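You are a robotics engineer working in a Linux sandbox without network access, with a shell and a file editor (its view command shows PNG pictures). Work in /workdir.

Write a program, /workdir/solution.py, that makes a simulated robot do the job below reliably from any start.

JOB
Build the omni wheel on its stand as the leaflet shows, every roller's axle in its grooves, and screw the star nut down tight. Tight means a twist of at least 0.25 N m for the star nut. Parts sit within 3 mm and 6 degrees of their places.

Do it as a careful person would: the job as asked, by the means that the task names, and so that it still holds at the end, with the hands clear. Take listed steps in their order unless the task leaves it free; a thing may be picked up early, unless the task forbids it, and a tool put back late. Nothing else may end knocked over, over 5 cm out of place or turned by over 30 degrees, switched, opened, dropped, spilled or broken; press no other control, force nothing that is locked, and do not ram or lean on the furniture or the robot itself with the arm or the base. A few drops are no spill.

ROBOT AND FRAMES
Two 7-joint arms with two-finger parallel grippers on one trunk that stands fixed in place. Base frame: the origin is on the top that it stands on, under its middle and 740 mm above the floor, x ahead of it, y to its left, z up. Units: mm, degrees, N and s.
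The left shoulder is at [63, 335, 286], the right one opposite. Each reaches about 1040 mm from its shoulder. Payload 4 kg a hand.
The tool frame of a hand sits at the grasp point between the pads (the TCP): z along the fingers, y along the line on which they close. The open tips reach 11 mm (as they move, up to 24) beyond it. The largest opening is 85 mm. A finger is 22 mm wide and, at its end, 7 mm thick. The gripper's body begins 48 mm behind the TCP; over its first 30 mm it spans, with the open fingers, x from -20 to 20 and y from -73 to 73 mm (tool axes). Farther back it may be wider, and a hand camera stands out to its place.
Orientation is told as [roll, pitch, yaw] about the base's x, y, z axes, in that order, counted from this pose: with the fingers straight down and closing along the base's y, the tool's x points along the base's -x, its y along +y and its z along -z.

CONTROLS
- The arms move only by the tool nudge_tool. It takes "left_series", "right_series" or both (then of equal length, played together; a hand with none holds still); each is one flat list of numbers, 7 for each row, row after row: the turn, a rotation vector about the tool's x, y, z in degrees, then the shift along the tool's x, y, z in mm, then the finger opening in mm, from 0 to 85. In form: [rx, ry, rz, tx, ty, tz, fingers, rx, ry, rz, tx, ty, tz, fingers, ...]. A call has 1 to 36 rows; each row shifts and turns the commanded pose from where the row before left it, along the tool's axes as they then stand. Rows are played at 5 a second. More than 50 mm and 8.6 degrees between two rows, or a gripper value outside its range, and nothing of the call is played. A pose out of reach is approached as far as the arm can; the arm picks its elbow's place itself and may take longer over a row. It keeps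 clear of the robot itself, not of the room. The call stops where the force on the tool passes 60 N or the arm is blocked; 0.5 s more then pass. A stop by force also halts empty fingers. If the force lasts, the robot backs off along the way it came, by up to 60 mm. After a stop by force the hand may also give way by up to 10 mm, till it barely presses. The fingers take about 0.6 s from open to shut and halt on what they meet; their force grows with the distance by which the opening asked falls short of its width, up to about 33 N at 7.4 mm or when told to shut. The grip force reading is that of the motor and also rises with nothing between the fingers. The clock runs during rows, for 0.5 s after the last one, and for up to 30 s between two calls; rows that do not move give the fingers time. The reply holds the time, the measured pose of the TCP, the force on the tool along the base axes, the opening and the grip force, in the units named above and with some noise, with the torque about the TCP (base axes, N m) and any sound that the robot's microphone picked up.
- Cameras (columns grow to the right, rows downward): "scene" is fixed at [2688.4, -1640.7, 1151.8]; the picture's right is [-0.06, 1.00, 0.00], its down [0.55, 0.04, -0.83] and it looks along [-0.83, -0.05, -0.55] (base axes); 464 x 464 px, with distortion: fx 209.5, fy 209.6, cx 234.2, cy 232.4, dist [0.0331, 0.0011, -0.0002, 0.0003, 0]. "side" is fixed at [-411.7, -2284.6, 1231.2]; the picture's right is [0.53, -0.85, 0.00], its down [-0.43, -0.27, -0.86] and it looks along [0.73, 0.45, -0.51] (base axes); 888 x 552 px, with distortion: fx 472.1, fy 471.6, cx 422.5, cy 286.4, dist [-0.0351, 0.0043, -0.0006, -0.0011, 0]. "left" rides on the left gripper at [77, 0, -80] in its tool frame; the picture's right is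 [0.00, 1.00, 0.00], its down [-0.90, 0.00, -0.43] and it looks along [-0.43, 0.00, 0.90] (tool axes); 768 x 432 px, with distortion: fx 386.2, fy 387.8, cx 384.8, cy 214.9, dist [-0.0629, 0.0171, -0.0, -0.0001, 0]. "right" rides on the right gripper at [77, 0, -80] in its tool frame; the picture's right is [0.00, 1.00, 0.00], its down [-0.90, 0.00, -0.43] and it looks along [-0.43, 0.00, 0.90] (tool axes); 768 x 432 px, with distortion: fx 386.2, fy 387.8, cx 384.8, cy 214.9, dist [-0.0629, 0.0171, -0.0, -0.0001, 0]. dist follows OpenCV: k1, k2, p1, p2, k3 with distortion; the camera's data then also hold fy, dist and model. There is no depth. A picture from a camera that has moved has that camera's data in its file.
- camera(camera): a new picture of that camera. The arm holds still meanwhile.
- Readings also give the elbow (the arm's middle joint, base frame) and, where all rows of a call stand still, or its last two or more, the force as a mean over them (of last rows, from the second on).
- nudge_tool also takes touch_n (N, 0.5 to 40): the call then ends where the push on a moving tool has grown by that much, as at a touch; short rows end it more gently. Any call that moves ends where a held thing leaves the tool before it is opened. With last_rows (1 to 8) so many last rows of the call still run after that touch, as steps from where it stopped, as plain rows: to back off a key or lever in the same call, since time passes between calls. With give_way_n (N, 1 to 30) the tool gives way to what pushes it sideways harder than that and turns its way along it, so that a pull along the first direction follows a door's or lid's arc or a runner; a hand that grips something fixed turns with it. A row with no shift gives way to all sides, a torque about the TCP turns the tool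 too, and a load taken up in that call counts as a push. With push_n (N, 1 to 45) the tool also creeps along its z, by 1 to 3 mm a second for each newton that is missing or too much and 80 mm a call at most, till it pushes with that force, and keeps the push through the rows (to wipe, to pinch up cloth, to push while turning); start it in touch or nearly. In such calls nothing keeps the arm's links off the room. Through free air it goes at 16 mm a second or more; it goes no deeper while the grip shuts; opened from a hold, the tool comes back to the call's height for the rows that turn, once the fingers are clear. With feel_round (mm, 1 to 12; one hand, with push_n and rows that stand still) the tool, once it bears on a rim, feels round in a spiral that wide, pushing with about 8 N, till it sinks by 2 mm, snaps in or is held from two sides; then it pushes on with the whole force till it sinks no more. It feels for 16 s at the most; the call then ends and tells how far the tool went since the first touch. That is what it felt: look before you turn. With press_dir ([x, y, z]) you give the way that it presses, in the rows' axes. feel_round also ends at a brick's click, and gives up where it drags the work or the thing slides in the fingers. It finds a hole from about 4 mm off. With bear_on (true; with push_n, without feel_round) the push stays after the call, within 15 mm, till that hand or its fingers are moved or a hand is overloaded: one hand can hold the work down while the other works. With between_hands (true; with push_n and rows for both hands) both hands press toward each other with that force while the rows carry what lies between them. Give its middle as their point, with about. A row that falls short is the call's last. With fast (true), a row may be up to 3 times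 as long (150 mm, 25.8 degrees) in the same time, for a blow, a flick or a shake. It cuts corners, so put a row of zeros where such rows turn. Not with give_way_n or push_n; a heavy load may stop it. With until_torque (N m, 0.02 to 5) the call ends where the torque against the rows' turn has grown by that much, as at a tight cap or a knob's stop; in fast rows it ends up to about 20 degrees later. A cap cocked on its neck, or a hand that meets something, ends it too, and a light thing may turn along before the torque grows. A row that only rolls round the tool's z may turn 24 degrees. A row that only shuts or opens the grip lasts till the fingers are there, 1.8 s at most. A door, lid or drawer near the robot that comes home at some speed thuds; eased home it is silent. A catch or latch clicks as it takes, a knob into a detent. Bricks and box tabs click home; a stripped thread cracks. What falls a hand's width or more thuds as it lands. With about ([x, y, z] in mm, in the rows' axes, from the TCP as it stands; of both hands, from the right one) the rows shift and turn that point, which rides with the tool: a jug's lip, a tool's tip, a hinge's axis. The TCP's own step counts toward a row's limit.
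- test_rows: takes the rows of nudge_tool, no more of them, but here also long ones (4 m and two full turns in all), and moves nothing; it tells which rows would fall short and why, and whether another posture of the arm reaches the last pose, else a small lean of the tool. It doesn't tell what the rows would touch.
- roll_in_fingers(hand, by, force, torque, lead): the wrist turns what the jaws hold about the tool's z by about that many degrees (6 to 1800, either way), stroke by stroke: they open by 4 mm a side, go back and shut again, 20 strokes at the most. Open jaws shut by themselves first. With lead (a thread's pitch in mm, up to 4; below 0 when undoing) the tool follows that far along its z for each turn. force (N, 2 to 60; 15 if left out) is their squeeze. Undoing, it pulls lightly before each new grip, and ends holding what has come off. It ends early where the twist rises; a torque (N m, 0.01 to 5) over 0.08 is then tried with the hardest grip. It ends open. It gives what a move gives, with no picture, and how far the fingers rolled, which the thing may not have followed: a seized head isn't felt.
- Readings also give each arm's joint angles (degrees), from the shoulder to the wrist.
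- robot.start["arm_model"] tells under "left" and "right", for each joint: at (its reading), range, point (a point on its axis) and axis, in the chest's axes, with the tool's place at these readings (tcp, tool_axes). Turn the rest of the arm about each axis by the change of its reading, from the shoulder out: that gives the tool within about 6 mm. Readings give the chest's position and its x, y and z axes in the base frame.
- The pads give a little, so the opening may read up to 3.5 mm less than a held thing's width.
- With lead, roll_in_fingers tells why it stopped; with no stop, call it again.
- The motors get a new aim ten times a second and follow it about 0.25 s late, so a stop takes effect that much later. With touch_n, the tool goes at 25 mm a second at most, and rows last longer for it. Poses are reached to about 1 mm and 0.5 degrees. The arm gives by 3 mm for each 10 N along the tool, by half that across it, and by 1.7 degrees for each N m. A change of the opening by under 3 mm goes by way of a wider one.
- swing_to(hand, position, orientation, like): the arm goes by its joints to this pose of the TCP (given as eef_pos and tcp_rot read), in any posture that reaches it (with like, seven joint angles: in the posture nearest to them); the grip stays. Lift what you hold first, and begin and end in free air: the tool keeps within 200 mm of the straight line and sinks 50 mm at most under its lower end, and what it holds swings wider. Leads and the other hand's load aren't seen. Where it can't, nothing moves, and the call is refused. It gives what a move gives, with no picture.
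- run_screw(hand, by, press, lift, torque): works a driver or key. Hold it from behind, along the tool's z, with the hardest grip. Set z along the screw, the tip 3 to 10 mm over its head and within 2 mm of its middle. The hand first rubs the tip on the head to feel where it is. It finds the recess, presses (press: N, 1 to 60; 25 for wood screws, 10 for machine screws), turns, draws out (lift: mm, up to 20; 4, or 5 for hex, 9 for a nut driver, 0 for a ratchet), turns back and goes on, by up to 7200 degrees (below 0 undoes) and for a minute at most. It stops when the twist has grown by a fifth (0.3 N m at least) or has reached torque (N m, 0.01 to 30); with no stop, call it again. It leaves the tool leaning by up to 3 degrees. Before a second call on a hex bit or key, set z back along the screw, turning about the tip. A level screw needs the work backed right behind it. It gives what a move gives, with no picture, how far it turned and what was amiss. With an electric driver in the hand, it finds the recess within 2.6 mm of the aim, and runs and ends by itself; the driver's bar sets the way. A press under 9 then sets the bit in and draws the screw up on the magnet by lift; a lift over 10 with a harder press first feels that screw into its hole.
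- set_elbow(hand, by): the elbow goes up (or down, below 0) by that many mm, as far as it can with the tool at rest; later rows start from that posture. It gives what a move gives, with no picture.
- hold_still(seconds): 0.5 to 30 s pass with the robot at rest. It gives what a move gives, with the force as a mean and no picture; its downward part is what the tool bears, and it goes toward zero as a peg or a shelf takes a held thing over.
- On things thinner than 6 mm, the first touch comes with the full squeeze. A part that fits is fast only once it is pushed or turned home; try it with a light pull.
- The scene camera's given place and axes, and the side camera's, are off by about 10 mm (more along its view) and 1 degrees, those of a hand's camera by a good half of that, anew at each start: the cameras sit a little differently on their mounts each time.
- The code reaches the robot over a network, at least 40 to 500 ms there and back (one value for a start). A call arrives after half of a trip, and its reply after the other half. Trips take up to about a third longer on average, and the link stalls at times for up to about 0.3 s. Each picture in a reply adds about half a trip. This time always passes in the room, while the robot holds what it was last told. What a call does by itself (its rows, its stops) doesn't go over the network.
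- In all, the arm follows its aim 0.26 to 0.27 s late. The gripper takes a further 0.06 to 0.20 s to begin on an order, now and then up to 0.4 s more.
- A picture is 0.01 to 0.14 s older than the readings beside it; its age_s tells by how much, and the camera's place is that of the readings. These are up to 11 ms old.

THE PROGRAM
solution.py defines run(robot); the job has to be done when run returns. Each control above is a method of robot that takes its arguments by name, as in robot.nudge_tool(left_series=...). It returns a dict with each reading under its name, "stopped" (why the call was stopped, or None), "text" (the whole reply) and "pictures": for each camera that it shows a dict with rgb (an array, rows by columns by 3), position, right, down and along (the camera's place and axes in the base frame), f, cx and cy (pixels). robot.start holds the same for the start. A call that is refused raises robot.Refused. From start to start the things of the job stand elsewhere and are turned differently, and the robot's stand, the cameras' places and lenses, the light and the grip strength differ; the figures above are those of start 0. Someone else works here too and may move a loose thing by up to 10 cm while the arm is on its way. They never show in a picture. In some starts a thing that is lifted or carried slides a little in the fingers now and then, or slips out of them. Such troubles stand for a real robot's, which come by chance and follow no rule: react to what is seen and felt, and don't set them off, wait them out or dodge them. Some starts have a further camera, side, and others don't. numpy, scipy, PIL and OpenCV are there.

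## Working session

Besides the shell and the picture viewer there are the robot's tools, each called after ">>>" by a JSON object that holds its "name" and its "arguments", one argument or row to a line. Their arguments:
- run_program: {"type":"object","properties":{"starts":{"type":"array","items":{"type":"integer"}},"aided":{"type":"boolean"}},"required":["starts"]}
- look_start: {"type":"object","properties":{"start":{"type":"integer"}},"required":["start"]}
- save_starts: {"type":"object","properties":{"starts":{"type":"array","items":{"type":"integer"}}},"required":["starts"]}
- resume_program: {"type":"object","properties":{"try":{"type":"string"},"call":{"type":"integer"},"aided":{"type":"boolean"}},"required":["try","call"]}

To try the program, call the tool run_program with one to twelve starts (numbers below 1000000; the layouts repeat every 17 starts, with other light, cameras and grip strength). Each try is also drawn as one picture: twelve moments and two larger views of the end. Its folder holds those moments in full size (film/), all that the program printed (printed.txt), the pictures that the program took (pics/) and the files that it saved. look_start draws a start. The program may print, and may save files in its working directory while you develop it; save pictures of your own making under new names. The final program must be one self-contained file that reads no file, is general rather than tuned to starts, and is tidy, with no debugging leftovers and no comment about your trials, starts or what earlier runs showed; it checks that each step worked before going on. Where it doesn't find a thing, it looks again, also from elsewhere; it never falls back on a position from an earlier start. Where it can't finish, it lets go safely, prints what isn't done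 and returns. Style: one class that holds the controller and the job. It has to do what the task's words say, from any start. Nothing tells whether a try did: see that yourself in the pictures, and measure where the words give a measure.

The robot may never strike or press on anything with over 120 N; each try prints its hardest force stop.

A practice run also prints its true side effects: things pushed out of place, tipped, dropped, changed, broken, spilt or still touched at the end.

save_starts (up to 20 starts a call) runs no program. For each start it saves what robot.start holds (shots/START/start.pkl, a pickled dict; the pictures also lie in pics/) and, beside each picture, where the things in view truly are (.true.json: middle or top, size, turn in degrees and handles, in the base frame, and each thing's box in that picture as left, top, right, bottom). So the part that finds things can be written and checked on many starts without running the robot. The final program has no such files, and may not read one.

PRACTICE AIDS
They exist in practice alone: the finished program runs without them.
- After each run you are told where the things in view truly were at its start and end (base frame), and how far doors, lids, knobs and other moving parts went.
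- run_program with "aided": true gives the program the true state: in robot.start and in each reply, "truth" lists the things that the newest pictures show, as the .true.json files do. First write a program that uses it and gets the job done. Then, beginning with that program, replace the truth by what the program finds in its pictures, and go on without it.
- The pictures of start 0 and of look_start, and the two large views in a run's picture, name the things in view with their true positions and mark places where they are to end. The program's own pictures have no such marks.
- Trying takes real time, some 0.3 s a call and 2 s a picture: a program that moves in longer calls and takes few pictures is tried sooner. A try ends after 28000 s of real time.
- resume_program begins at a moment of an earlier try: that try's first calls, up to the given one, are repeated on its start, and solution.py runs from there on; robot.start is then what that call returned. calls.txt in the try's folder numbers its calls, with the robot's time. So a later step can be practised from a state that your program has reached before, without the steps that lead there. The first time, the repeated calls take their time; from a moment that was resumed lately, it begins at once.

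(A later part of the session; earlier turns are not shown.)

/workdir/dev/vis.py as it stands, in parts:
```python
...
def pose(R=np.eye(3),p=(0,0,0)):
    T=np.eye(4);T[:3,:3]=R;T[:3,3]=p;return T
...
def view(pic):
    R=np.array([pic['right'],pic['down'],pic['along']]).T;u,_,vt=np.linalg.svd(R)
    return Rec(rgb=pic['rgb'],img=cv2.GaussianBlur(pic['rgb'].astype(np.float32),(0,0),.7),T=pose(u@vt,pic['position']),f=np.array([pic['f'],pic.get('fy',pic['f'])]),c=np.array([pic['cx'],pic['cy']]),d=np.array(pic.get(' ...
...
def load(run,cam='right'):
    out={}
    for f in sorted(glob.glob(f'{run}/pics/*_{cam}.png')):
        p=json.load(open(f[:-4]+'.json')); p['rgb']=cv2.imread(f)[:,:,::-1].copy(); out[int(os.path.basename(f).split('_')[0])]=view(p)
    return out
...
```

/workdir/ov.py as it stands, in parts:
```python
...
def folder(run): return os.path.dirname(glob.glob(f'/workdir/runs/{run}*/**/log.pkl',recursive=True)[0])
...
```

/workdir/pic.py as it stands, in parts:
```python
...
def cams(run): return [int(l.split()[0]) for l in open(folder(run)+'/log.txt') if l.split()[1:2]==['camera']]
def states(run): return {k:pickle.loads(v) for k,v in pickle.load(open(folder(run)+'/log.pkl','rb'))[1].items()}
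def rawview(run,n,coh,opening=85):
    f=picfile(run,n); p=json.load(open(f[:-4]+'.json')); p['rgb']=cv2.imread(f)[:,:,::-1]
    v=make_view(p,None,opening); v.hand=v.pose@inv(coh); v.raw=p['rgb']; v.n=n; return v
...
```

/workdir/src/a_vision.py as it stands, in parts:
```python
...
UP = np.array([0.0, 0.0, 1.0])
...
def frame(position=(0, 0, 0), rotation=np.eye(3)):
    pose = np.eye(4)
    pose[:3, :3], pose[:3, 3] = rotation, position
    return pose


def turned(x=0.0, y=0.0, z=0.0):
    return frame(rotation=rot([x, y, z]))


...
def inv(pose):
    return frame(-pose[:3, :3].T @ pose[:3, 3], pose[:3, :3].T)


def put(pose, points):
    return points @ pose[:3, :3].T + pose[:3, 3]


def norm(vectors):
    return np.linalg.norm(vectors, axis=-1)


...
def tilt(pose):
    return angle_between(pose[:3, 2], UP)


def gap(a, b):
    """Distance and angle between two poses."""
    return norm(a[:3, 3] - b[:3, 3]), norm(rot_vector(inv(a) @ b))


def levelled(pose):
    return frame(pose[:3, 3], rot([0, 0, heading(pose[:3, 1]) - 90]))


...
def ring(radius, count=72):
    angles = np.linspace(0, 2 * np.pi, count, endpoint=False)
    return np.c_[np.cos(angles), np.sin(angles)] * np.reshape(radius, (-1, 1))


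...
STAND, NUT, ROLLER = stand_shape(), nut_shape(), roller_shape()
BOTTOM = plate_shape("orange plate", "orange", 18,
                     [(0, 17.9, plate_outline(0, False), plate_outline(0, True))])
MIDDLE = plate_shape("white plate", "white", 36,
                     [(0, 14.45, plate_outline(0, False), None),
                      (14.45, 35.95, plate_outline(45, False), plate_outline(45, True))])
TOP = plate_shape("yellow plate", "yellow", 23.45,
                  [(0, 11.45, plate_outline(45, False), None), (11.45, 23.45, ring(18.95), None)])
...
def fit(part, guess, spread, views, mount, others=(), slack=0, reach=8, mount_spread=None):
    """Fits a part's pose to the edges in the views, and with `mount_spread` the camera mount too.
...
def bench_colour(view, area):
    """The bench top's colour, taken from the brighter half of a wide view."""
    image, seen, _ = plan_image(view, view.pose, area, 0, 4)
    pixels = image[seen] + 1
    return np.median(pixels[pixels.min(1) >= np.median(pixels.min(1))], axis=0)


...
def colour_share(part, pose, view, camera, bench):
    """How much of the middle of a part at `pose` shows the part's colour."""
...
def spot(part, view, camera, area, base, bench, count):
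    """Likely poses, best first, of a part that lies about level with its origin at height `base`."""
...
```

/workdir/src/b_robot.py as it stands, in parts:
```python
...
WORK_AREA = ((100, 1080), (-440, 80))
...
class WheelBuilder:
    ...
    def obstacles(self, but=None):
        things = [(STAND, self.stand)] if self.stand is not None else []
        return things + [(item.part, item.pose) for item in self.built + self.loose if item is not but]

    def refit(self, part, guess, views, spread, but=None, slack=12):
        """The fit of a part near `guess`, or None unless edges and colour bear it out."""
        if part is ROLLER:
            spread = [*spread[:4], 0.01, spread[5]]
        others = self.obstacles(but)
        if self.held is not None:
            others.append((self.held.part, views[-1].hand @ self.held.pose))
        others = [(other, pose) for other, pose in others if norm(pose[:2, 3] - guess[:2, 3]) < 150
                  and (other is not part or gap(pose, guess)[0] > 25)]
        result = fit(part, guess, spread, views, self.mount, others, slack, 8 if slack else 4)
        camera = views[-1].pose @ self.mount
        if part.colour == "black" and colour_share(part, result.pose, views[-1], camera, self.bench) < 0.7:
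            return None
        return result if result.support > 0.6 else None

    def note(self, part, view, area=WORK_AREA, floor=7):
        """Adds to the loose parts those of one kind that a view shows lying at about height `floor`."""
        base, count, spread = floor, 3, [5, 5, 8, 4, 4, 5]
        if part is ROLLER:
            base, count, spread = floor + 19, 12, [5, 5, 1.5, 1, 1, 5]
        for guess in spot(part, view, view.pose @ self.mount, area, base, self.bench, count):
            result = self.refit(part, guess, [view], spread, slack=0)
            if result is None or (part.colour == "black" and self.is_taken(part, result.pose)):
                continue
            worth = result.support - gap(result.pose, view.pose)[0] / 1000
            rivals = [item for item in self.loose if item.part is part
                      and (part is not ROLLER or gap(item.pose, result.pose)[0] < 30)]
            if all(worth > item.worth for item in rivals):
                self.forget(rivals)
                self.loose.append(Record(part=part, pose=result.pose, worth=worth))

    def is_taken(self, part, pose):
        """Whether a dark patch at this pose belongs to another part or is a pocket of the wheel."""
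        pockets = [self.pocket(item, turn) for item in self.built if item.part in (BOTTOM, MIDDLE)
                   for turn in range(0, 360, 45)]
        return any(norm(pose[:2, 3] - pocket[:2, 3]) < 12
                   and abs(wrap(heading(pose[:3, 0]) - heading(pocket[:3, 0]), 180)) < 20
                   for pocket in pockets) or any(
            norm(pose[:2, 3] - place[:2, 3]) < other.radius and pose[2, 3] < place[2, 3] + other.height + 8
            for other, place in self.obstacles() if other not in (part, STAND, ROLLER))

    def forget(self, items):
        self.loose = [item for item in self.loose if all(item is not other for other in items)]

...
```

```bash
cd /workdir && sed -n 520,700p src/b_robot.py; cat mk.py; ls dev; cat dev/tail.py 2>/dev/null | head -80
```

```text
            for stage in stages:
                goal = stage @ turned(z=twist) @ inv(self.held.pose)
                if goal[2, 3] < self.hand()[2, 3] + 2:
                    if not self.feel(goal, 8):
                        break
                    if stage[2, 3] > max(POST_TOP, home):
                        self.settle(goal, [0.6, 0.6, 0.8, 0.6, 0.6, 0.6])
            if attempt and self.carried()[2, 3] > max(POST_TOP - 3, home + 2.5):
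                self.play([], rest=2, push_n=8, feel_round=4, press_dir=(-self.hand()[2, :3]).tolist())
            if self.carried()[2, 3] < home + 2.5:
                self.let_go(GRIPS[self.held.part.name].opening)
                return
            self.move(raised(self.hand(), 5))
        raise Mishap(f"the {self.held.part.name} does not go down")

    def see_on_stand(self, part, guess, low, high):
        """The pose of a part that is seen on the stand's axis between two heights, or None."""
        x, y, z = guess[:3, 3]
        for attempt in range(2):
            near = gap(self.hand(), guess)[0] < 150 and attempt == 0
            view = self.look() if near else self.look_down_at(x + 40 * attempt, y, z, 250)
            for turn in (0, 20, 40) if part is NUT else (0,):
                result = self.refit(part, guess @ turned(z=turn), [view], [1, 1, 4, 2, 2, 5])
                if result is not None and low < result.pose[2, 3] < high and self.off_axis(result.pose) < 3:
                    return result.pose
        return None

    def add_plate(self, part):
        seat = self.next_seat()
        home = seat[2, 3]

        def place():
            aim = self.plan_place(part, seat, inv(self.held.pose))[1]
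            square_on = aim @ turned(z=wrap(heading(self.stand[:3, 0]) - heading(aim[:3, 0]), 90))
            self.thread_on([*(at_height(square_on, z) for z in (STUD_TOP + 4, POST_TOP + 2, POST_TOP - 8)),
                            raised(aim, 13), raised(aim, -4)], home)

        self.add(part, seat, place, lambda: self.see_on_stand(part, seat, home - 4, home + 3))

    def add_bottom_plate(self):
        """The first plate, once it sits, also serves to refine the camera's place on the hand."""
        self.add_plate(BOTTOM)
        plate, stations = self.built[-1], ((110, 25, 200), (20, 0, 210), (-90, 0, 210), (150, 0, 210))
        result = self.calibrate(BOTTOM, plate.pose, [], stations, [(STAND, self.stand)])
        if result.support > 0.6:
            plate.pose, self.mount = result.pose, result.mount

    def lay_roller(self, plate, turn):
        """Brings the axle over its grooves, the finger tips just above the plate, and lets it sink in."""
        self.travel(raised(self.pocket(plate, turn), 55) @ inv(self.held.pose))
        view = self.look()
        self.check_hold(view)
        result = self.refit(plate.part, plate.pose, [view], [1, 1, 1, 0.5, 0.5, 3], plate)
        if result is not None:
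            plate.pose = result.pose
        goal = at_height(self.pocket(plate, turn) @ inv(self.held.pose), plate.top + 1.5 + finger_reach(62))
        for _ in range(3):
            self.settle(raised(goal, 14), [1, 0.8, 2, 1, 1, 1])
            self.feel(goal, 5)
            if self.hand()[2, 3] < goal[2, 3] + 3:
                self.settle(goal, [0.9, 0.45, 1, 1, 1, 0.8])
                self.let_go(70, 32)
                return
            self.move(raised(self.hand(), 8))
        raise Mishap("the roller does not go into its pocket")

    def touch_roller(self, plate, turn):
        """Feels the barrel's top, which lies low enough only with the axle in both grooves."""
        seat = self.pocket(plate, turn)
        tips_on_top = raised(seat, BARREL_RADIUS + finger_reach(0)) @ frame(rotation=FINGERS_DOWN)
        self.travel(raised(tips_on_top, 16))
        for _ in range(3):
            self.set_fingers(0)
            touched = not self.feel(raised(tips_on_top, -6), 3)
            excess = self.hand()[2, 3] - tips_on_top[2, 3]
            if not touched or excess > 14:
                return None
            if excess < 2:
                return seat
            self.move(raised(tips_on_top, 20))
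            self.set_fingers(70)
            pinch = at_height(tips_on_top, plate.top + 2 + finger_reach(43))
            self.feel(pinch, 5)
            self.settle(pinch, [1, 0.5, 1, 1, 1, 1])
            self.set_fingers(41)  # the barrel's ends between the pads centre it in the pocket
            self.let_go(70, 30)
        return None

    def add_rollers(self, first_turn):
        plate = self.built[-1]
        for turn in range(first_turn, 360, 90):
            self.add(ROLLER, self.pocket(plate, turn), lambda: self.lay_roller(plate, turn),
                     lambda: self.touch_roller(plate, turn))

    def add_nut(self):
        """Leaves the nut on the stud, resting on the start of the thread."""
        seat = self.next_seat()
        resting = at_height(seat, THREAD_TOP)

        def place():
            aim = self.plan_place(NUT, resting, inv(self.held.pose))[1]
            self.thread_on([at_height(aim, STUD_TOP + 3), raised(aim, -6)], THREAD_TOP + 1)

        self.add(NUT, seat, place, lambda: self.see_on_stand(NUT, resting, THREAD_TOP - 8, THREAD_TOP + 6))

    def tighten_nut(self):
        """Starts the thread under a light push, then turns the nut until it bears on the plate."""
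        nut, home = self.built.pop(), self.built[-1].top
        for _ in range(3):
            upright = levelled(frame([*self.stand[:2, 3], nut.pose[2, 3]], nut.pose[:3, :3]))
            grasp = min((upright @ grip_pose(NUT, azimuth, 0) for azimuth in GRIPS[NUT.name].azimuths),
                        key=lambda pose: abs(self.posture(pose)[0][6] - 110))
            self.opening["right"] = GRIPS[NUT.name].opening
            self.travel(backed(grasp, 40))
            self.close_on(nut, grasp)
            self.play([self.hand() @ turned(z=angle) for angle in range(12, 181, 12)], rest=1,
                      push_n=4, until_torque=0.3)
            self.set_fingers(56)
            stops = 0
            for _ in range(6):
                self.settle(frame([*self.stand[:2, 3], self.hand()[2, 3]],
                                  hand_axes(heading(self.hand()[:3, 0]), 0)), [0.5, 0.5, 1, 0.6, 0.6, 3])
                self.order(self.robot.roll_in_fingers, hand="right", by=900, lead=PITCH, force=15, torque=TIGHT)
                stops = stops + 1 if "torque asked for" in (self.reading["stopped"] or "") else 0
                if stops == 2:
                    break
            self.let_go(60)
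            pose = self.see_on_stand(NUT, at_height(self.stand, home + 1), home - 4, STUD_TOP)
            if pose is None:
                break
            nut.pose = pose
            if stops == 2 and pose[2, 3] < home + 4:
                return
        raise Unfinished("the star nut is not tight on the plate")

    def get_ready(self):
        self.park_left_arm()
        self.find_stand()
        self.survey([BOTTOM, MIDDLE, TOP, NUT, ROLLER])

    def build(self):
        steps = [("finding the stand and the parts", self.get_ready),
                 ("the orange plate", self.add_bottom_plate),
                 ("the lower rollers", lambda: self.add_rollers(0)),
                 ("the white plate", lambda: self.add_plate(MIDDLE)),
                 ("the upper rollers", lambda: self.add_rollers(45)),
                 ("the yellow plate", lambda: self.add_plate(TOP)),
                 ("putting the star nut on", self.add_nut),
                 ("tightening the star nut", self.tighten_nut)]
        try:
            while steps:
                steps[0][1]()
                steps.pop(0)
        except (Mishap, Unfinished, self.robot.Refused) as trouble:
            print(f"Stopped because {trouble}. Not done: {', '.join(name for name, _ in steps)}.")
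        self.free_hand()


def run(robot):
    WheelBuilder(robot).build()
"""mk.py final | dev [experiment.py [run call]]"""
import sys,pickle,base64,glob
s=open('src/a_vision.py').read()+open('src/b_robot.py').read()
if sys.argv[1]!='final':
    s+=open('dev/tail.py').read()
    if len(sys.argv)>2: s+=open(sys.argv[2]).read()
    if len(sys.argv)>3:
        f=glob.glob(f'runs/{sys.argv[3]}*/**/log.pkl',recursive=True)[0]; c=int(sys.argv[4])
        s+=f"\nCALL={c}\nSTATE={base64.b64encode(pickle.load(open(f,'rb'))[1][c])!r}\n"
compile(s,'solution.py','exec'); open('solution.py','w').write(s)
b_robot_v1.py
ba.py
base.py
cam.py
e1.py
e2.py
kin.py
meas.pkl
meas2.pkl
measure.py
measure2.py
o1.py
o2.py
o3.py
o4.py
o5.py
o6.py
o7.py
t1.py
t2.py
t3.py
tail.py
vis.py


# ---- development tail
import pickle, time, traceback, base64, sys
np.set_printoptions(precision=1, suppress=True, linewidth=200)
LOG = []; N = [0]; OUT = open('log.txt', 'w')
def say(*a): print(*a, file=OUT, flush=True)
def P(p): return f"{p[:3,3]} h{heading(p[:3,0]):.1f} t{min(tilt(p),180-tilt(p)):.1f}"
class Spy:
    def __init__(s, r): s.r = r; s.start = r.start; s.Refused = r.Refused
    def __getattr__(s, k):
        f = getattr(s.r, k)
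        def g(**kw):
            try: r = f(**kw); N[0] += 1
            except s.Refused as e: say(f"!! Refused {k} {e} {kw if k == 'swing_to' else ''} (call {N[0]})"); raise
            if k != 'camera' and 'right_eef_pos' in r:
                ex = [l for l in r['text'].split('\n') if not l.startswith(('t:', 'left_', 'right_', 'chest', "right joints allow", "left joints allow"))]
                o = {a: b for a, b in kw.items() if 'series' not in a and k != 'swing_to'}
                n = len(kw.get('right_series', kw.get('left_series', []))) // 7
                say(f"  {N[0]} {k[:5]}{n} {o or ''} t{r['t']} {r['right_eef_pos']} {r['right_tcp_rot']} F{r['right_wrist_force']} M{r['right_moment']} w{r['right_grip_width']} q{np.round(r['right_joint angles']).astype(int).tolist()}", r['stopped'] or '', ex or '')
            else: say(f"  {N[0]} {k}", r['text'][:200] if k != 'camera' else '')
            return r
        return g
_fit = fit
def fit(part, guess, spread, views, mount, others=(), *a, **k):
    r = _fit(part, guess, spread, views, mount, others, *a, **k)
    d = inv(guess) @ r.pose
    if r.support > .55 or a[:1] != (0,): say(f"    fit {part.name} {P(r.pose)} d{d[:3,3]}{rot_vector(d)} s{r.support:.2f}" + (f" mount {r.mount[:3,3]} {rot_vector(r.mount).round(2).tolist()}" if 'mount_spread' in k else ''))
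    LOG.append(dict(n=views[-1].n, first=(views[0].n, views[0].hand, views[0].opening), part=part.name, guess=guess, pose=r.pose, mount=r.mount, support=r.support, hand=views[-1].hand, opening=views[-1].opening, spread=spread, others=[(o.name, p) for o, p in others], a=a))
    return r
_look = WheelBuilder.look
def look(self):
    v = _look(self); v.n = N[0]; return v
WheelBuilder.look = look
PARTS = {p.name: p for p in (STAND, BOTTOM, MIDDLE, TOP, NUT, ROLLER)}
def freeze(b):
    def f(i): return None if i is None else {**vars(i), 'part': i.part.name}
    return dict(mount=b.mount, bench=b.bench, stand=b.stand, held=f(b.held), loose=[f(i) for i in b.loose], built=[f(i) for i in b.built], opening=dict(b.opening), camera_on_hand=b.camera_on_hand, shoulder=b.shoulder, links=b.links, vacant=list(b.vacant))
def thaw(robot, s):
    b = WheelBuilder.__new__(WheelBuilder); b.robot = robot; b.reading = robot.start
    def f(i): return None if i is None else Record(**{**i, 'part': PARTS[i['part']]})
    vars(b).update(s); b.held = f(s['held']); b.loose = [f(i) for i in s['loose']]; b.built = [f(i) for i in s['built']]
    return b
STATES = {}
def traced(name):
    f = getattr(WheelBuilder, name)
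    def g(self, *a, **k):
        say(f"{name} {[getattr(x, 'name', None) or getattr(getattr(x, 'part', None), 'name', None) or (x if np.isscalar(x) else '') for x in a]} at call {N[0]}")
        STATES[N[0]] = pickle.dumps(freeze(self))
        try: r = f(self, *a, **k)
        except (Mishap, Unfinished) as e:
            if not hasattr(e, 'said'): e.said = say(f"!! {type(e).__name__} {e} (call {N[0]})")
            raise
        if isinstance(r, (bool, np.bool_)): say(f"{name} -> {r}")
        if name.startswith(('see_', 'touch_')) and r is None: say(f"!! {name} -> None (call {N[0]})")
        return r
    setattr(WheelBuilder, name, g)
for _n in dir(WheelBuilder):
    if _n.startswith(('add_', 'find_', 'survey', 'search', 'fetch', 'grasp', 'let_go', 'thread', 'lay_', 'touch_', 'tighten', 'free_', 'set_down', 'see_')): traced(_n)
_run = run
def run(robot):
    t = time.time(); c = time.process_time()
    try:
        if STATE: N[0] = CALL; main(thaw(Spy(robot), pickle.loads(base64.b64decode(STATE))))
        elif main: main(WheelBuilder(Spy(robot)))
        else: _run(Spy(robot))
    except Exception: print(traceback.format_exc()[-1500:]); say(traceback.format_exc())
    pickle.dump((LOG, STATES), open('log.pkl', 'wb')); print('calls', N[0], 'real', round(time.time() - t), 'cpu', round(time.process_time() - c))
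main = STATE = None
```

```bash
cd /workdir && cat pic.py; cat sm.py; ls; ls runs 2>/dev/null | head -20; nproc
```

```text
"""pic.py run n... [rRUN n...] -> view/a.png raw pictures at camera calls"""
from ov import *
def picfile(run,n):
    cams=[int(l.split()[0]) for l in open(folder(run)+'/log.txt') if l.split()[1:2]==['camera']]
    return sorted(glob.glob(folder(run)+'/pics/*_right.png'),key=lambda n:int(os.path.basename(n).split('_')[0]))[-len(cams):][cams.index(n)]
def cams(run): return [int(l.split()[0]) for l in open(folder(run)+'/log.txt') if l.split()[1:2]==['camera']]
def states(run): return {k:pickle.loads(v) for k,v in pickle.load(open(folder(run)+'/log.pkl','rb'))[1].items()}
def rawview(run,n,coh,opening=85):
    f=picfile(run,n); p=json.load(open(f[:-4]+'.json')); p['rgb']=cv2.imread(f)[:,:,::-1]
    v=make_view(p,None,opening); v.hand=v.pose@inv(coh); v.raw=p['rgb']; v.n=n; return v
if __name__=='__main__':
    run=sys.argv[1]; ims=[]
    for a in sys.argv[2:]:
        if a.startswith('r'): run=a[1:]; continue
        n=min(c for c in cams(run) if c>=int(a)); im=cv2.imread(picfile(run,n)); s=float(os.environ.get('S',1))
        im=cv2.resize(im,None,fx=s,fy=s,interpolation=cv2.INTER_AREA); cv2.putText(im,f"{run} {n}",(4,14),0,.5,(0,255,0),1); ims.append(im)
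    sheet(ims,2)
"""compact summary of a run: notable lines only"""
import sys,glob,re,ast
for run in sys.argv[1:]:
  for f in sorted(glob.glob(f'runs/{run}*/log.txt')):
    out=[]; step=''; press=''; last=-9
    for l in open(f):
        if 'at call' in l: step=l.split(' at call')[0].replace("'",'').replace('[','').replace(']','').replace(' plate','')
        m=re.match(r'  (\d+) (\w+) (\{.*?\})? *t([\d.]+) (\[.*?\]) (\[.*?\]) F(\[.*?\]) M(\[.*?\]) w([\d.]+) q(\[.*?\])(.*)',l)
        if m:
            F=ast.literal_eval(m.group(7)); q=ast.literal_eval(m.group(10)); rest=m.group(11).strip()
            p=re.search(r'hardest press[^:]*: (\d+)',rest); press=p.group(1) if p else press
            rest=re.sub(r"'(hardest press|stops so far|the left upper)[^']*',? ?",'',rest).replace('[]','').strip()
            rest=re.sub(r'stopped in row \d+ \(right hand\): |; the commanded.*','',rest)
            if 'changed by as much' in rest: rest='' if sum(x*x for x in F)<150 else 'touch'
            if sum(x*x for x in F)>150 or rest or abs(q[2])>30:
                n=int(m.group(1))
                if n-last>1 or rest: out.append(f"{n} {step[:18]} {m.group(2)} {m.group(5)} F{F} {q if abs(q[2])>30 else ''} {rest[:110]}".replace(', ',' '))
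                last=n
        elif '-> False' in l or l.startswith('!!') or 'Error' in l or 'Unfinished' in l or 'Refused' in l: out.append(l.strip()[:150])
    print('==',f.split('/')[1],'press',press); print('\n'.join(out[:25]))
dev
lg.py
mk.py
mos.py
mosaic0.py
ov.py
ov2.py
pic.py
pics
plan.py
runs
shots
show_true.py
sm.py
solution.py
src
st.py
start0
view
002_start0
003_start7
004_start0
005_start0
006_start0
007_start0
008_start0
009_start0
009_start7
010_start0
010_start3
010_start7
010_start9
011_start0
012_start0
013_start18
013_start19
013_start21
013_start22
013_start24
2
```

```bash
cd /workdir && cat ov.py; cat lg.py; ls runs; ls shots | head -30; sed -n 1,60p runs/013_start18/log.txt | cut -c1-230
```

```text
"""ov.py run n[:part[:k]] ... -> view/a.png : overlays of logged fits, cropped"""
import sys,glob,pickle,json,os; sys.path.insert(0,'/workdir/src')
from a_vision import *
PARTS={p.name:p for p in (STAND,BOTTOM,MIDDLE,TOP,NUT,ROLLER)}
def folder(run): return os.path.dirname(glob.glob(f'/workdir/runs/{run}*/**/log.pkl',recursive=True)[0])
def logs(run): return pickle.load(open(folder(run)+'/log.pkl','rb'))[0]
def viewof(run,e):
    cams=[int(l.split()[0]) for l in open(folder(run)+'/log.txt') if l.split()[1:2]==['camera']]
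    f=sorted(glob.glob(folder(run)+'/pics/*_right.png'),key=lambda n:int(os.path.basename(n).split('_')[0]))[-len(cams):][cams.index(e['n'])]
    p=json.load(open(f[:-4]+'.json')); p['rgb']=cv2.imread(f)[:,:,::-1]
    v=make_view(p,e['hand'],e['opening']); v.raw=p['rgb']; return v
def draw(v,part,pose,mount,others,size=500,gamma=.7):
    cam=v.pose@mount; i=visible_edges(part,pose,v,cam,others); px=project(v,put(inv(cam)@pose,part.points[i]))
    al=project(v,put(inv(cam)@pose,part.points)); lo=np.clip(al.min(0),0,[768,432]); hi=np.clip(al.max(0),0,[768,432]); c=(lo+hi)/2; h=max(hi-lo)/2*1.15+22; k=size/(2*h)
    M=np.array([[k,0,-k*(c[0]-h)],[0,k,-k*(c[1]-h)]]); im=cv2.warpAffine(np.ascontiguousarray((255*(v.raw[:,:,::-1]/255)**gamma).astype(np.uint8)),M,(size,size),flags=cv2.INTER_CUBIC)
    for q in px@M[:,:2].T+M[:,2]: cv2.circle(im,tuple(np.round(q*16).astype(int)),16,(0,255,0),-1,cv2.LINE_AA,4)
    return im
def sheet(ims,cols=3,out='/workdir/view/a.png'):
    while len(ims)%cols and len(ims)>cols: ims.append(ims[0]*0)
    cv2.imwrite(out,np.vstack([np.hstack(ims[i:i+cols]) for i in range(0,len(ims),cols)]))
if __name__=='__main__':
    ims=[]; run=sys.argv[1]
    for a in sys.argv[2:]:
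        if a.startswith('r'): run=a[1:]; continue
        a=a.split(':'); es=[e for e in logs(run) if e['n']==int(a[0]) and (len(a)<2 or a[1] in e['part'])]
        e=es[int(a[2]) if len(a)>2 else 0]
        im=draw(viewof(run,e),PARTS[e['part']],e['pose'],e['mount'],[(PARTS[n],p) for n,p in e['others']],int(os.environ.get('S',420)))
        cv2.putText(im,f"{run} {e['n']} s{e['support']:.2f}",(4,14),0,.5,(255,255,0),1); ims.append(im)
    sheet(ims)
import sys,glob,re
f=glob.glob(f'runs/{sys.argv[1]}*/**/log.txt',recursive=True)[0]
a=int(sys.argv[2]) if len(sys.argv)>2 else 0; b=int(sys.argv[3]) if len(sys.argv)>3 else 10**6
opt=sys.argv[4] if len(sys.argv)>4 else ''
n=0
for l in open(f):
    m=re.match(r'  (\d+) ',l)
    if m: n=int(m.group(1))
    m2=re.search(r'at call (\d+)',l)
    if m2: n=int(m2.group(1))
    if a<=n<=b:
        if 'q' not in opt: l=re.sub(r' q\[.*?\]','',l)
        if 'm' not in opt: l=re.sub(r' M\[.*?\]','',l)
        if 'n' in opt and m and 'touch' not in l.split(']')[-1] and not l.rstrip().endswith("']"): continue
        if 'camera' in l and m and 'c' not in opt: continue
        l=re.sub(r"'(hardest press|stops so far|the left upper)[^']*',? ?",'',l).replace('[]','').replace('stopped in row 1 (right hand): ',''); l=re.sub('; the commanded.*','',l)
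        l=re.sub(r' +',' ',l.replace(', ',' ').replace('[ ','[').replace("'",'')).rstrip()
        print(l[:260])
002_start0
003_start7
004_start0
005_start0
006_start0
007_start0
008_start0
009_start0
009_start7
010_start0
010_start3
010_start7
010_start9
011_start0
012_start0
013_start18
013_start19
013_start21
013_start22
013_start24
013_start25
013_start27
013_start30
0
1
10
11
12
13
14
15
16
2
3
4
5
6
7
8
9
  1 nudge1  t1.0 [428.6, -334.8, 318.0] [0.0, -0.1, 0.0] F[-0.2, -0.4, 0.1] M[-0.03, 0.0, -0.03] w85.1 q[121, -41, 78, 97, 40, 93, 135]  
  2 swing0  t3.5 [428.6, -334.8, 318.0] [0.0, -0.1, 0.0] F[-0.8, 0.1, -0.7] M[-0.02, 0.01, -0.01] w85.1 q[121, -41, 78, 97, 40, 93, 135]  
find_stand [] at call 2
  3 swing0  t12.7 [527.6, -199.7, 335.3] [0.2, 24.9, -179.8] F[0.3, 1.2, 0.1] M[-0.01, 0.0, -0.01] w85.1 q[24, 8, 4, 98, 10, 51, -25]  
  4 nudge4  t14.5 [527.8, -200.4, 335.3] [-0.2, 25.1, 179.8] F[0.1, -0.3, -0.1] M[0.0, 0.03, 0.01] w85.1 q[24, 8, 4, 98, 10, 51, -25]  
  5 camera 
    fit stand [521.4 -83.1  -8. ] h15.9 t0.5 d[ 0.2  3.  -8. ][-0.3 -0.4  1.4] s0.56
    fit stand [520.1 -84.7  -4.4] h15.8 t1.8 d[-1.   3.6 -4.4][ 0.2 -1.8  1.3] s0.52
    fit stand [517.4 -88.3  11.6] h15.9 t0.7 d[-3.1 -1.5 11.6][-0.6 -0.2 -1.1] s0.80
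    fit stand [517.4 -88.6   5.3] h16.0 t0.8 d[-0.8 -0.4  5.3][-0.7  0.1 -1. ] s0.81
    fit stand [517.4 -88.8  -1.2] h16.0 t1.1 d[-0.2  1.3 -1.2][-1.1  0.  -0.9] s0.82
    fit stand [517.3 -88.3  -7.1] h16.1 t0.2 d[ 0.3  3.7 -7.1][ 0.2 -0.   1.6] s0.86
    fit stand [517.5 -88.8 -13.4] h16.2 t0.4 d[ -1.5   3.8 -13.4][-0.4 -0.1 -0.8] s0.85
  6 swing0  t22.2 [569.8, -87.6, 225.1] [0.0, 0.0, 180.0] F[0.3, 0.8, 0.5] M[-0.02, 0.01, 0.0] w85.1 q[25, 38, 0, 67, 0, 75, -25]  
  7 nudge4  t23.9 [568.8, -89.6, 214.2] [0.0, 0.1, 180.0] F[-0.4, -0.2, -0.5] M[-0.01, 0.02, 0.02] w85.1 q[25, 38, 0, 68, 0, 73, -25]  
  8 camera 
    fit stand [511.9 -88.1  -5.8] h17.0 t0.5 d[-5.1  1.7  1.3][0.2 0.3 0.9] s0.90 mount [ 0.1 -1.2  9.4] [-0.5, 0.19, -0.98]
    fit stand [510.2 -87.8  -5.5] h17.0 t0.6 d[-1.5  0.8  0.3][ 0.1  0.1 -0.1] s0.90 mount [ 0.2 -0.1  9.8] [-0.58, 0.12, -0.97]
  9 nudge1  t26.7 [568.9, -89.5, 225.0] [0.0, 0.1, 180.0] F[0.3, -0.3, 0.7] M[0.0, 0.03, -0.02] w85.1 q[25, 38, 0, 67, 0, 75, -25]  
  10 swing0  t32.7 [502.8, -130.7, 225.7] [-0.2, 0.1, 80.0] F[0.5, -0.6, -0.4] M[0.0, -0.01, 0.03] w85.1 q[26, 28, 2, 86, -1, 67, -123]  
  11 nudge4  t34.5 [502.1, -131.3, 197.1] [0.4, -0.2, 80.0] F[-0.1, -0.3, -0.4] M[0.01, -0.05, -0.01] w85.1 q[25, 30, 2, 88, -2, 63, -122]  
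  12 camera 
    fit stand [513.4 -93.8  -3.4] h16.8 t0.1 d[ 1.3 -6.6  2.2][-0.5 -0.4 -0.2] s0.90 mount [ 4.9 -0.   6.7] [-0.24, 0.33, -0.65]
    fit stand [513.4 -93.8  -2.3] h16.7 t0.1 d[-0.  -0.   1.1][-0.  -0.  -0.1] s0.91 mount [5.  0.8 5.7] [-0.16, 0.32, -0.52]
  13 nudge1  t37.1 [501.3, -131.6, 226.5] [0.3, -0.2, 80.0] F[0.9, 0.0, 0.4] M[-0.01, 0.04, -0.03] w85.1 q[25, 28, 2, 85, -2, 67, -122]  
  14 swing0  t49.6 [519.5, -111.3, 225.0] [-0.1, 20.0, -70.1] F[0.9, 0.5, 0.5] M[0.02, 0.0, 0.03] w85.1 q[11, 32, -3, 82, -20, 70, 103]  
  15 nudge4  t51.3 [520.5, -111.0, 206.8] [-0.1, 20.0, -70.1] F[0.1, 0.0, -0.2] M[0.01, -0.01, 0.0] w85.1 q[11, 33, -4, 83, -20, 67, 104]  
  16 camera 
    fit stand [513.1 -93.8  -0.7] h16.3 t0.1 d[-0.3  0.1  1.6][ 0.1  0.1 -0.4] s0.90 mount [5.5 1.2 5. ] [-0.26, 0.25, -0.2]
    fit stand [513.1 -93.8  -0.4] h16.3 t0.1 d[-0.  -0.   0.2][-0.  0. -0.] s0.90 mount [5.5 1.3 4.8] [-0.26, 0.25, -0.17]
survey [''] at call 16
  17 nudge1  t54.7 [520.0, -111.1, 225.8] [-0.1, 20.0, -70.1] F[0.3, 0.0, -0.6] M[0.02, 0.02, 0.01] w85.1 q[11, 32, -4, 82, -19, 70, 103]  
  18 swing0  t62.4 [527.2, -199.8, 335.4] [0.1, 25.0, -179.8] F[-0.1, 0.1, -0.1] M[0.01, 0.0, -0.02] w85.1 q[22, 8, 1, 98, 11, 51, -26]  
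  19 nudge4  t64.2 [527.4, -200.7, 336.3] [0.1, 25.0, 179.8] F[0.5, -0.7, 0.3] M[-0.01, 0.0, 0.01] w85.1 q[22, 8, 2, 98, 11, 51, -26]  
  20 camera 
    fit orange plate [ 492.9 -312.3   -0.3] h25.1 t0.0 d[-2.  -1.6 -7.3][-0.   0.   1.5] s0.98
    fit white plate [ 680.1 -307.     9. ] h51.6 t0.4 d[0.9 0.5 2. ][-0.4  0.2  0.4] s0.92
    fit star nut [703.5 -28.5  -1.2] h30.6 t7.2 d[ 5.2 -0.1 -8.2][-4.2 -5.9  0.4] s0.58
    fit roller [529.3  51.2  25.8] h102.7 t0.3 d[ 2.3  0.2 -0.2][ 0.3 -0.   0.7] s0.56
    fit roller [ 643.3 -325.9   25.9] h145.9 t0.1 d[ 1.  -1.9 -0.1][0.1 0.  1.9] s0.57
  21 swing0  t71.4 [728.0, -200.3, 334.9] [0.1, 24.9, 179.7] F[-1.1, -0.1, -0.2] M[0.03, -0.05, 0.01] w85.1 q[14, 35, 2, 58, 5, 63, -15]  
  22 nudge4  t73.1 [726.7, -200.0, 336.6] [0.1, 25.0, -179.7] F[0.7, 0.9, 0.5] M[0.0, 0.02, 0.04] w85.1 q[14, 34, 2, 59, 5, 63, -14]  
  23 camera 
    fit white plate [ 680.  -307.5    9.7] h51.7 t0.5 d[0.4 0.3 2.7][-0.4  0.3  0.5] s0.88
    fit yellow plate [ 892.3 -241.8    8.5] h65.3 t0.3 d[ 0.3 -0.2  1.5][-0.3 -0.  -1.5] s0.85
  24 swing0  t81.0 [237.5, -210.5, 335.5] [-0.2, 25.1, -180.0] F[0.3, 0.2, -1.2] M[-0.02, 0.0, 0.0] w85.1 q[73, -26, 2, 125, 26, 74, -76]  
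  25 nudge4  t82.7 [237.6, -210.3, 335.6] [-0.2, 25.1, -180.0] F[-0.7, 0.7, 0.0] M[0.04, 0.01, 0.01] w85.1 q[73, -26, 2, 125, 26, 74, -76]  
  26 camera 
    fit orange plate [ 493.4 -311.7   -0.8] h25.1 t0.4 d[ 2.5 -2.9 -7.8][-0.3 -0.2  1.5] s0.99
    fit roller [ 304.7 -249.5   28.1] h89.0 t1.9 d[0.5 1.3 2.1][ 1.9 -0.  -1. ] s0.94
    fit roller [ 301.2 -309.3   28.4] h88.1 t2.0 d[0.7 0.8 2.4][ 2.   0.  -1.9] s0.92
    fit roller [ 308.2 -189.7   29.1] h89.1 t1.9 d[0.3 1.8 3.1][ 1.9 -0.  -0.9] s0.90
    fit roller [ 202.9 -243.6   27.4] h88.6 t0.7 d[ 0.4 -1.9  1.4][-0.7  0.  -1.4] s0.94
    fit roller [ 206.6 -183.7   28.2] h88.5 t0.8 d[ 0.3 -1.6  2.2][-0.8  0.  -1.5] s0.88
    fit roller [ 312.2 -129.1   26.7] h84.0 t1.9 d[-0.3  1.8  0.7][ 1.9 -0.  -0. ] s0.80
    fit roller [ 199.6 -303.6   27.5] h88.7 t0.8 d[ 0.4 -1.6  1.5][-0.8 -0.  -1.3] s0.94
    fit roller [ 210.1 -123.4   26.9] h87.0 t1.1 d[-1.4 -2.1  0.9][-1.1  0.  -3. ] s0.85
add_bottom_plate [] at call 26
add_plate ['orange plate'] at call 26
fetch ['orange plate', ''] at call 26
```

```bash
cd /workdir && ls runs/013_start18 shots/1 shots/1/* | head -40; cat show_true.py; cat dev/o7.py | head -50
```

```text
shots/1/start.pkl

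runs/013_start18:
calls.txt
film
film.png
log.pkl
log.txt
pics
printed.txt
solution.py

shots/1:
pics
start.pkl

shots/1/pics:
000_left.json
000_left.png
000_left.true.json
000_right.json
000_right.png
000_right.true.json
000_scene.json
000_scene.png
000_scene.true.json
000_side.json
000_side.png
000_side.true.json
import json,glob,pickle,sys
for s in range(17):
    d=pickle.load(open(f'shots/{s}/start.pkl','rb'))
    th={}
    for f in glob.glob(f'shots/{s}/pics/*.true.json'):
        for t in json.load(open(f))['things']:
            th[(t['name'],tuple(t['centre']))]=t
    print('--- start',s, list(d['pictures']), d['left_eef_pos'], d['left_tcp_rot'], d['right_eef_pos'], d['right_tcp_rot'], d['chest position'])
    for k,t in th.items():
        if 'roller' in t['name']: continue
        print('  ',t['name'],t['centre'],t['size'],t['yaw'],t['tilt'],t['foot_top_z'])
    print('   rollers',[(t['centre'],t['yaw'],t['tilt']) for t in th.values() if 'roller' in t['name']], set(tuple(t['size']) for t in th.values() if 'roller' in t['name']))
import sys; sys.path.insert(0,'/workdir')
from pic import *
np.set_printoptions(precision=2,suppress=True)
AREA=((100,1080),(-440,80))
for run in [f'013_start{s}' for s in (18,19,21,22,24,25,27,30)]+['010_start0','010_start3','010_start7','010_start9']:
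    S=states(run); st=S[sorted(S)[3]]; c=cams(run)
    b=bench_colour(rawview(run,c[0],st['camera_on_hand']),AREA); out=[]
    for n in c[4:7]:
        v=rawview(run,n,st['camera_on_hand']); out.append(bench_colour(v,AREA)/b)
    print(run,b.round(),*out)
```

```bash
cd /workdir && python3 - <<'E'
import json,glob,pickle
T={}
for s in range(17):
    th={}
    for f in glob.glob(f'shots/{s}/pics/*.true.json'):
        for t in json.load(open(f))['things']:
            th[(t['name'],tuple(t['centre']))]=t
    T[s]=list(th.values())
    print(s,[ (t['name'][:8],[round(c) for c in t['centre']],round(t['tilt'])) for t in T[s] if 'roller' not in t['name'] and any(k in t['name'] for k in ('nut','plate','stand'))], sum('roller' in t['name'] for t in T[s]))
pickle.dump(T,open('dev/truth.pkl','wb'))
print(set(t['name'] for s in T for t in T[s]))
E
```

```text
0 [('wheel st', [510, -138, 69], 0), ('wheel pl', [667, -272, 19], 0), ('wheel pl', [703, -122, 28], 0), ('wheel pl', [888, -227, 22], 0), ('star nut', [516, -298, 10], 0)] 8
1 [('wheel st', [513, -94, 69], 0), ('wheel pl', [492, -312, 9], 0), ('wheel pl', [679, -307, 28], 0), ('wheel pl', [891, -242, 22], 0), ('star nut', [702, -29, 14], 26)] 8
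2 [('wheel st', [523, -105, 69], 0), ('wheel pl', [490, -274, 9], 0), ('wheel pl', [689, -136, 28], 0), ('wheel pl', [865, -330, 22], 0), ('star nut', [643, -324, 20], 0)] 8
3 [('wheel st', [493, -291, 69], 0), ('wheel pl', [681, -292, 19], 0), ('wheel pl', [648, -116, 28], 0), ('wheel pl', [820, -101, 22], 0), ('star nut', [900, -252, 20], 0)] 8
4 [('wheel st', [491, -139, 69], 0), ('wheel pl', [677, -313, 19], 0), ('wheel pl', [739, -121, 28], 0), ('wheel pl', [954, -123, 22], 0), ('star nut', [973, -276, 12], 11)] 8
5 [('wheel st', [511, -254, 69], 0), ('wheel pl', [689, -333, 19], 0), ('wheel pl', [705, -124, 28], 0), ('wheel pl', [883, -155, 22], 0), ('star nut', [816, -20, 10], 0)] 8
6 [('wheel st', [498, -121, 69], 0), ('wheel pl', [749, -325, 19], 0), ('wheel pl', [719, -117, 28], 0), ('wheel pl', [882, -62, 22], 0), ('star nut', [539, -251, 10], 0)] 8
7 [('wheel st', [491, -84, 69], 0), ('wheel pl', [505, -312, 9], 0), ('wheel pl', [748, -89, 28], 0), ('wheel pl', [704, -280, 22], 0), ('star nut', [883, -288, 20], 0)] 8
8 [('wheel st', [499, -92, 69], 0), ('wheel pl', [610, -296, 17], 8), ('wheel pl', [745, -89, 28], 0), ('wheel pl', [922, -85, 22], 0), ('star nut', [751, -310, 20], 0)] 8
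9 [('wheel st', [515, -91, 69], 0), ('wheel pl', [711, -311, 19], 0), ('wheel pl', [713, -131, 28], 0), ('wheel pl', [855, -31, 22], 9), ('star nut', [966, -211, 11], 11)] 8
10 [('wheel st', [508, -276, 69], 0), ('wheel pl', [701, -240, 19], 0), ('wheel pl', [693, -90, 28], 0), ('wheel pl', [922, -120, 21], 9), ('star nut', [834, -296, 20], 0)] 8
11 [('wheel st', [502, -115, 69], 0), ('wheel pl', [737, -296, 19], 0), ('wheel pl', [704, -94, 28], 0), ('wheel pl', [873, -43, 22], 0), ('star nut', [576, -257, 10], 0)] 8
12 [('wheel st', [486, -283, 69], 0), ('wheel pl', [672, -290, 19], 0), ('wheel pl', [506, -88, 18], 0), ('wheel pl', [855, -179, 22], 0), ('star nut', [867, -337, 20], 0)] 8
13 [('wheel st', [506, -213, 69], 0), ('wheel pl', [739, -284, 19], 0), ('wheel pl', [691, -121, 28], 0), ('wheel pl', [890, -73, 21], 9), ('star nut', [900, -282, 20], 0)] 8
14 [('wheel st', [501, -209, 69], 0), ('wheel pl', [716, -263, 19], 0), ('wheel pl', [689, -113, 28], 0), ('wheel pl', [864, -47, 22], 0), ('star nut', [906, -188, 20], 0)] 8
15 [('wheel st', [510, -138, 69], 0), ('wheel pl', [691, -301, 19], 0), ('wheel pl', [694, -122, 28], 0), ('wheel pl', [883, -135, 22], 0), ('star nut', [532, -264, 10], 0)] 8
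16 [('wheel st', [517, -185, 69], 0), ('wheel pl', [721, -334, 19], 0), ('wheel pl', [710, -126, 28], 0), ('wheel pl', [894, -140, 22], 0), ('star nut', [837, -377, 10], 0)] 8
{'omni wheel parts board', 'wheel stand', 'rubber roller', 'wheel plate', 'omni wheel leaflet', 'star nut', 'green main board'}
```

```bash
cd /workdir && cp src/b_robot.py dev/b_robot_v2.py && python3 - <<'E'
s=open('src/b_robot.py').read()
a=s.index('    def refit(self'); b=s.index('    def is_taken')
s=s[:a]+'''    def refit(self, part, guess, views, spread, but=None, slack=12):
        """The fit of a part near `guess`, or None unless edges and colour bear it out."""
        if part is ROLLER:
            spread = [*spread[:4], 0.01, spread[5]]
        others = self.obstacles(but)
        if self.held is not None:
            others.append((self.held.part, views[-1].hand @ self.held.pose))
        others = [(other, pose) for other, pose in others if norm(pose[:2, 3] - guess[:2, 3]) < 150
                  and (other is not part or gap(pose, guess)[0] > 25)]
        result = fit(part, guess, spread, views, self.mount, others, slack, 8 if slack else 4)
        camera = views[-1].pose @ self.mount
        if part.colour == "black" and colour_share(part, result.pose, views[-1], camera, self.bench) < 0.7:
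            return None
        return result if result.support > (0.6 if len(views) == 1 else 0.5) else None

    def recognise(self, part, guess, views, spread, but=None, slack=0):
        """Fits a loose part near `guess`; where that does not convince, also as leaning on an edge."""
        best = self.refit(part, guess, views, spread, but, slack)
        if best is None or (best.support < 0.8 and part is not ROLLER):
            pivot, needed = frame(UP * part.level), 0 if best is None else best.support + 0.05
            for x, y in ring(500 / part.radius, 2 if part is ROLLER else 6):
                leaning = levelled(guess @ pivot) @ turned(x, y) @ inv(pivot)
                result = self.refit(part, leaning, views, [*spread[:3], 5, 5, spread[5]], but, slack)
                if result is not None and result.support > needed:
                    best, needed = result, result.support
        return best

    def note(self, part, view, area=WORK_AREA, floor=7):
        """Adds to the loose parts those of one kind that a view shows lying at about height `floor`."""
        base, count, spread, match = floor, 3, [5, 5, 8, 4, 4, 5], self.recognise
        if part is ROLLER:
            base, count, spread, match = floor + 19, 12, [5, 5, 1.5, 1, 1, 5], self.refit
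        for guess in spot(part, view, view.pose @ self.mount, area, base, self.bench, count):
            result = match(part, guess, [view], spread, slack=0)
            if result is None or result.shown < 0.55 or self.is_taken(part, result.pose):
                continue
            worth = result.support + result.shown / 2 - gap(result.pose, view.pose)[0] / 1000
            rivals = [item for item in self.loose if item.part is part and gap(item.pose, result.pose)[0] < 30]
            if all(worth > item.worth for item in rivals):
                self.forget(rivals)
                self.loose.append(Record(part=part, pose=result.pose, worth=worth, dbg=(result.support, result.shown)))

'''+s[b:]
s=s.replace('''        """Whether a dark patch at this pose belongs to another part or is a pocket of the wheel."""
''','''        """Whether a dark patch at this pose belongs to another part or is a pocket of the wheel."""
        if part.colour != "black":
            return False
''')
open('src/b_robot.py','w').write(s)
E
cat > dev/off.py <<'E'
import sys,time; sys.path.insert(0,'/workdir')
from pic import *
exec(open('/workdir/src/a_vision.py').read()+open('/workdir/src/b_robot.py').read())
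PARTS={p.name:p for p in (STAND,BOTTOM,MIDDLE,TOP,NUT,ROLLER)}
np.set_printoptions(precision=1,suppress=True,linewidth=200)
TRUTH=pickle.load(open('/workdir/dev/truth.pkl','rb'))
def thaw(s):
    b=WheelBuilder.__new__(WheelBuilder)
    def f(i): return None if i is None else Record(**{**i,'part':PARTS[i['part']]})
    vars(b).update(s); b.held=f(s['held']); b.loose=[f(i) for i in s['loose']]; b.built=[f(i) for i in s['built']]
    return b
def entries(run,name): return [int(l.split('at call ')[1]) for l in open(folder(run)+'/log.txt') if l.startswith(name+' ') and 'at call' in l]
def truth_dist(run,item):
    T=TRUTH[int(run.split('start')[1])%17]; key={'roller':'roller','star nut':'nut'}.get(item.part.name,'plate')
    c=put(item.pose,UP*(0 if item.part is ROLLER else item.part.height/2))
    d=[c-np.array(t['centre']) for t in T if key in t['name']]
    return min(d,key=lambda v:norm(v[:2]))
E
cat > dev/o8.py <<'E'
from off import *
for run in sys.argv[1:] or [f'013_start{s}' for s in (18,19,21,22,24,25,27,30)]+['010_start0','010_start3','010_start7','010_start9']:
    S=states(run); c=cams(run); t=time.time()
    n0=entries(run,'survey')[0]; b=thaw(S[n0]); b.bench=bench_colour(rawview(run,c[0],b.camera_on_hand),WORK_AREA)
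    b.loose=[]; b.built=[]
    for n in [n for n in c if n>n0][:3]:
        v=rawview(run,n,b.camera_on_hand)
        for p in (BOTTOM,MIDDLE,TOP,NUT,ROLLER): b.note(p,v)
    good=[i for i in b.loose if norm(truth_dist(run,i)[:2])<12]
    print(run,round(time.time()-t),'s',{p:sum(i.part.name==p for i in good) for p in PARTS if p!='stand'}.values(),'min worth',round(min(i.worth for i in good),2),[(truth_dist(run,i),round(tilt(i.pose)),np.round(i.dbg,2).tolist(),round(i.worth,2)) for i in good if i.part is NUT])
    for i in b.loose:
        if all(i is not g for g in good): print('   false',i.part.name,i.pose[:3,3],round(tilt(i.pose)),np.round(i.dbg,2).tolist(),round(i.worth,2))
E
cd dev && python3 o8.py
```

```text
013_start18 22 s dict_values([1, 1, 1, 1, 8]) min worth 0.85 [(array([-0.2,  0.3, -1.7]), 25, [0.92, 0.97], np.float64(0.92))]
013_start19 20 s dict_values([1, 1, 1, 1, 8]) min worth 0.71 [(array([ 0.7, -0.3, -1.7]), 2, [0.92, 0.99], np.float64(0.96))]
013_start21 19 s dict_values([1, 1, 1, 1, 8]) min worth 0.74 [(array([ 0.2,  0.2, -1.1]), 12, [0.97, 0.99], np.float64(0.97))]
013_start22 18 s dict_values([1, 1, 1, 1, 8]) min worth 0.8 [(array([-0.1, -0.3, -1.7]), 2, [0.9, 0.99], np.float64(0.92))]
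013_start24 24 s dict_values([1, 1, 1, 1, 7]) min worth 0.79 [(array([-1.6, -0.1, -1.1]), 3, [0.93, 0.99], np.float64(0.97))]
   false roller [ 336.8 -201.2   25.8] 0 [0.62, 0.58] 0.44
   false star nut [ 323.1 -194.9   18.8] 29 [0.6, 0.66] 0.51
013_start25 19 s dict_values([1, 1, 1, 1, 8]) min worth 0.86 [(array([0.1, 0.7, 1. ]), 3, [0.94, 0.99], np.float64(1.0))]
013_start27 22 s dict_values([1, 1, 1, 1, 8]) min worth 0.86 [(array([ 0.1,  0.4, -2.5]), 3, [0.95, 1.0], np.float64(1.0))]
013_start30 18 s dict_values([1, 1, 1, 1, 8]) min worth 0.71 [(array([ 0.4, -0.7, -3.5]), 1, [0.93, 0.97], np.float64(0.95))]
010_start0 19 s dict_values([1, 1, 1, 1, 8]) min worth 0.8 [(array([0.8, 2.6, 9.4]), 8, [0.91, 1.0], np.float64(0.96))]
010_start3 20 s dict_values([1, 1, 1, 1, 8]) min worth 0.78 [(array([-1. ,  1.8,  1.3]), 3, [0.95, 1.0], np.float64(1.0))]
010_start7 19 s dict_values([1, 1, 1, 1, 8]) min worth 0.81 [(array([ 0.6, -0.5, -2. ]), 2, [0.9, 0.99], np.float64(0.94))]
010_start9 19 s dict_values([1, 1, 1, 1, 7]) min worth 0.85 [(array([0. , 1.9, 0.8]), 12, [0.97, 0.98], np.float64(0.98))]
```

```bash
cd /workdir && python3 - <<'E'
import pickle
T=pickle.load(open('dev/truth.pkl','rb'))
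for s in (7,9): print([[round(c) for c in t['centre']] for t in T[s] if 'roller' in t['name']])
E
grep -n "survey" runs/013_start24/log.txt runs/010_start9/log.txt | head; python3 pic.py 013_start24 19 22 25 r010_start9 25
```

```text
[[230, -128, 29], [223, -188, 29], [215, -247, 29], [207, -307, 29], [331, -141, 29], [324, -201, 29], [316, -260, 29], [308, -320, 29]]
[[196, -93, 29], [197, -153, 29], [199, -213, 29], [200, -273, 29], [298, -90, 29], [299, -150, 29], [301, -210, 29], [302, -270, 29]]
runs/013_start24/log.txt:30:survey [''] at call 15
runs/013_start24/log.txt:111:survey [''] at call 53
runs/013_start24/log.txt:168:survey [''] at call 92
runs/013_start24/log.txt:225:survey [''] at call 130
runs/013_start24/log.txt:282:survey [''] at call 169
runs/013_start24/log.txt:335:survey [''] at call 205
runs/010_start9/log.txt:29:survey [''] at call 14
```

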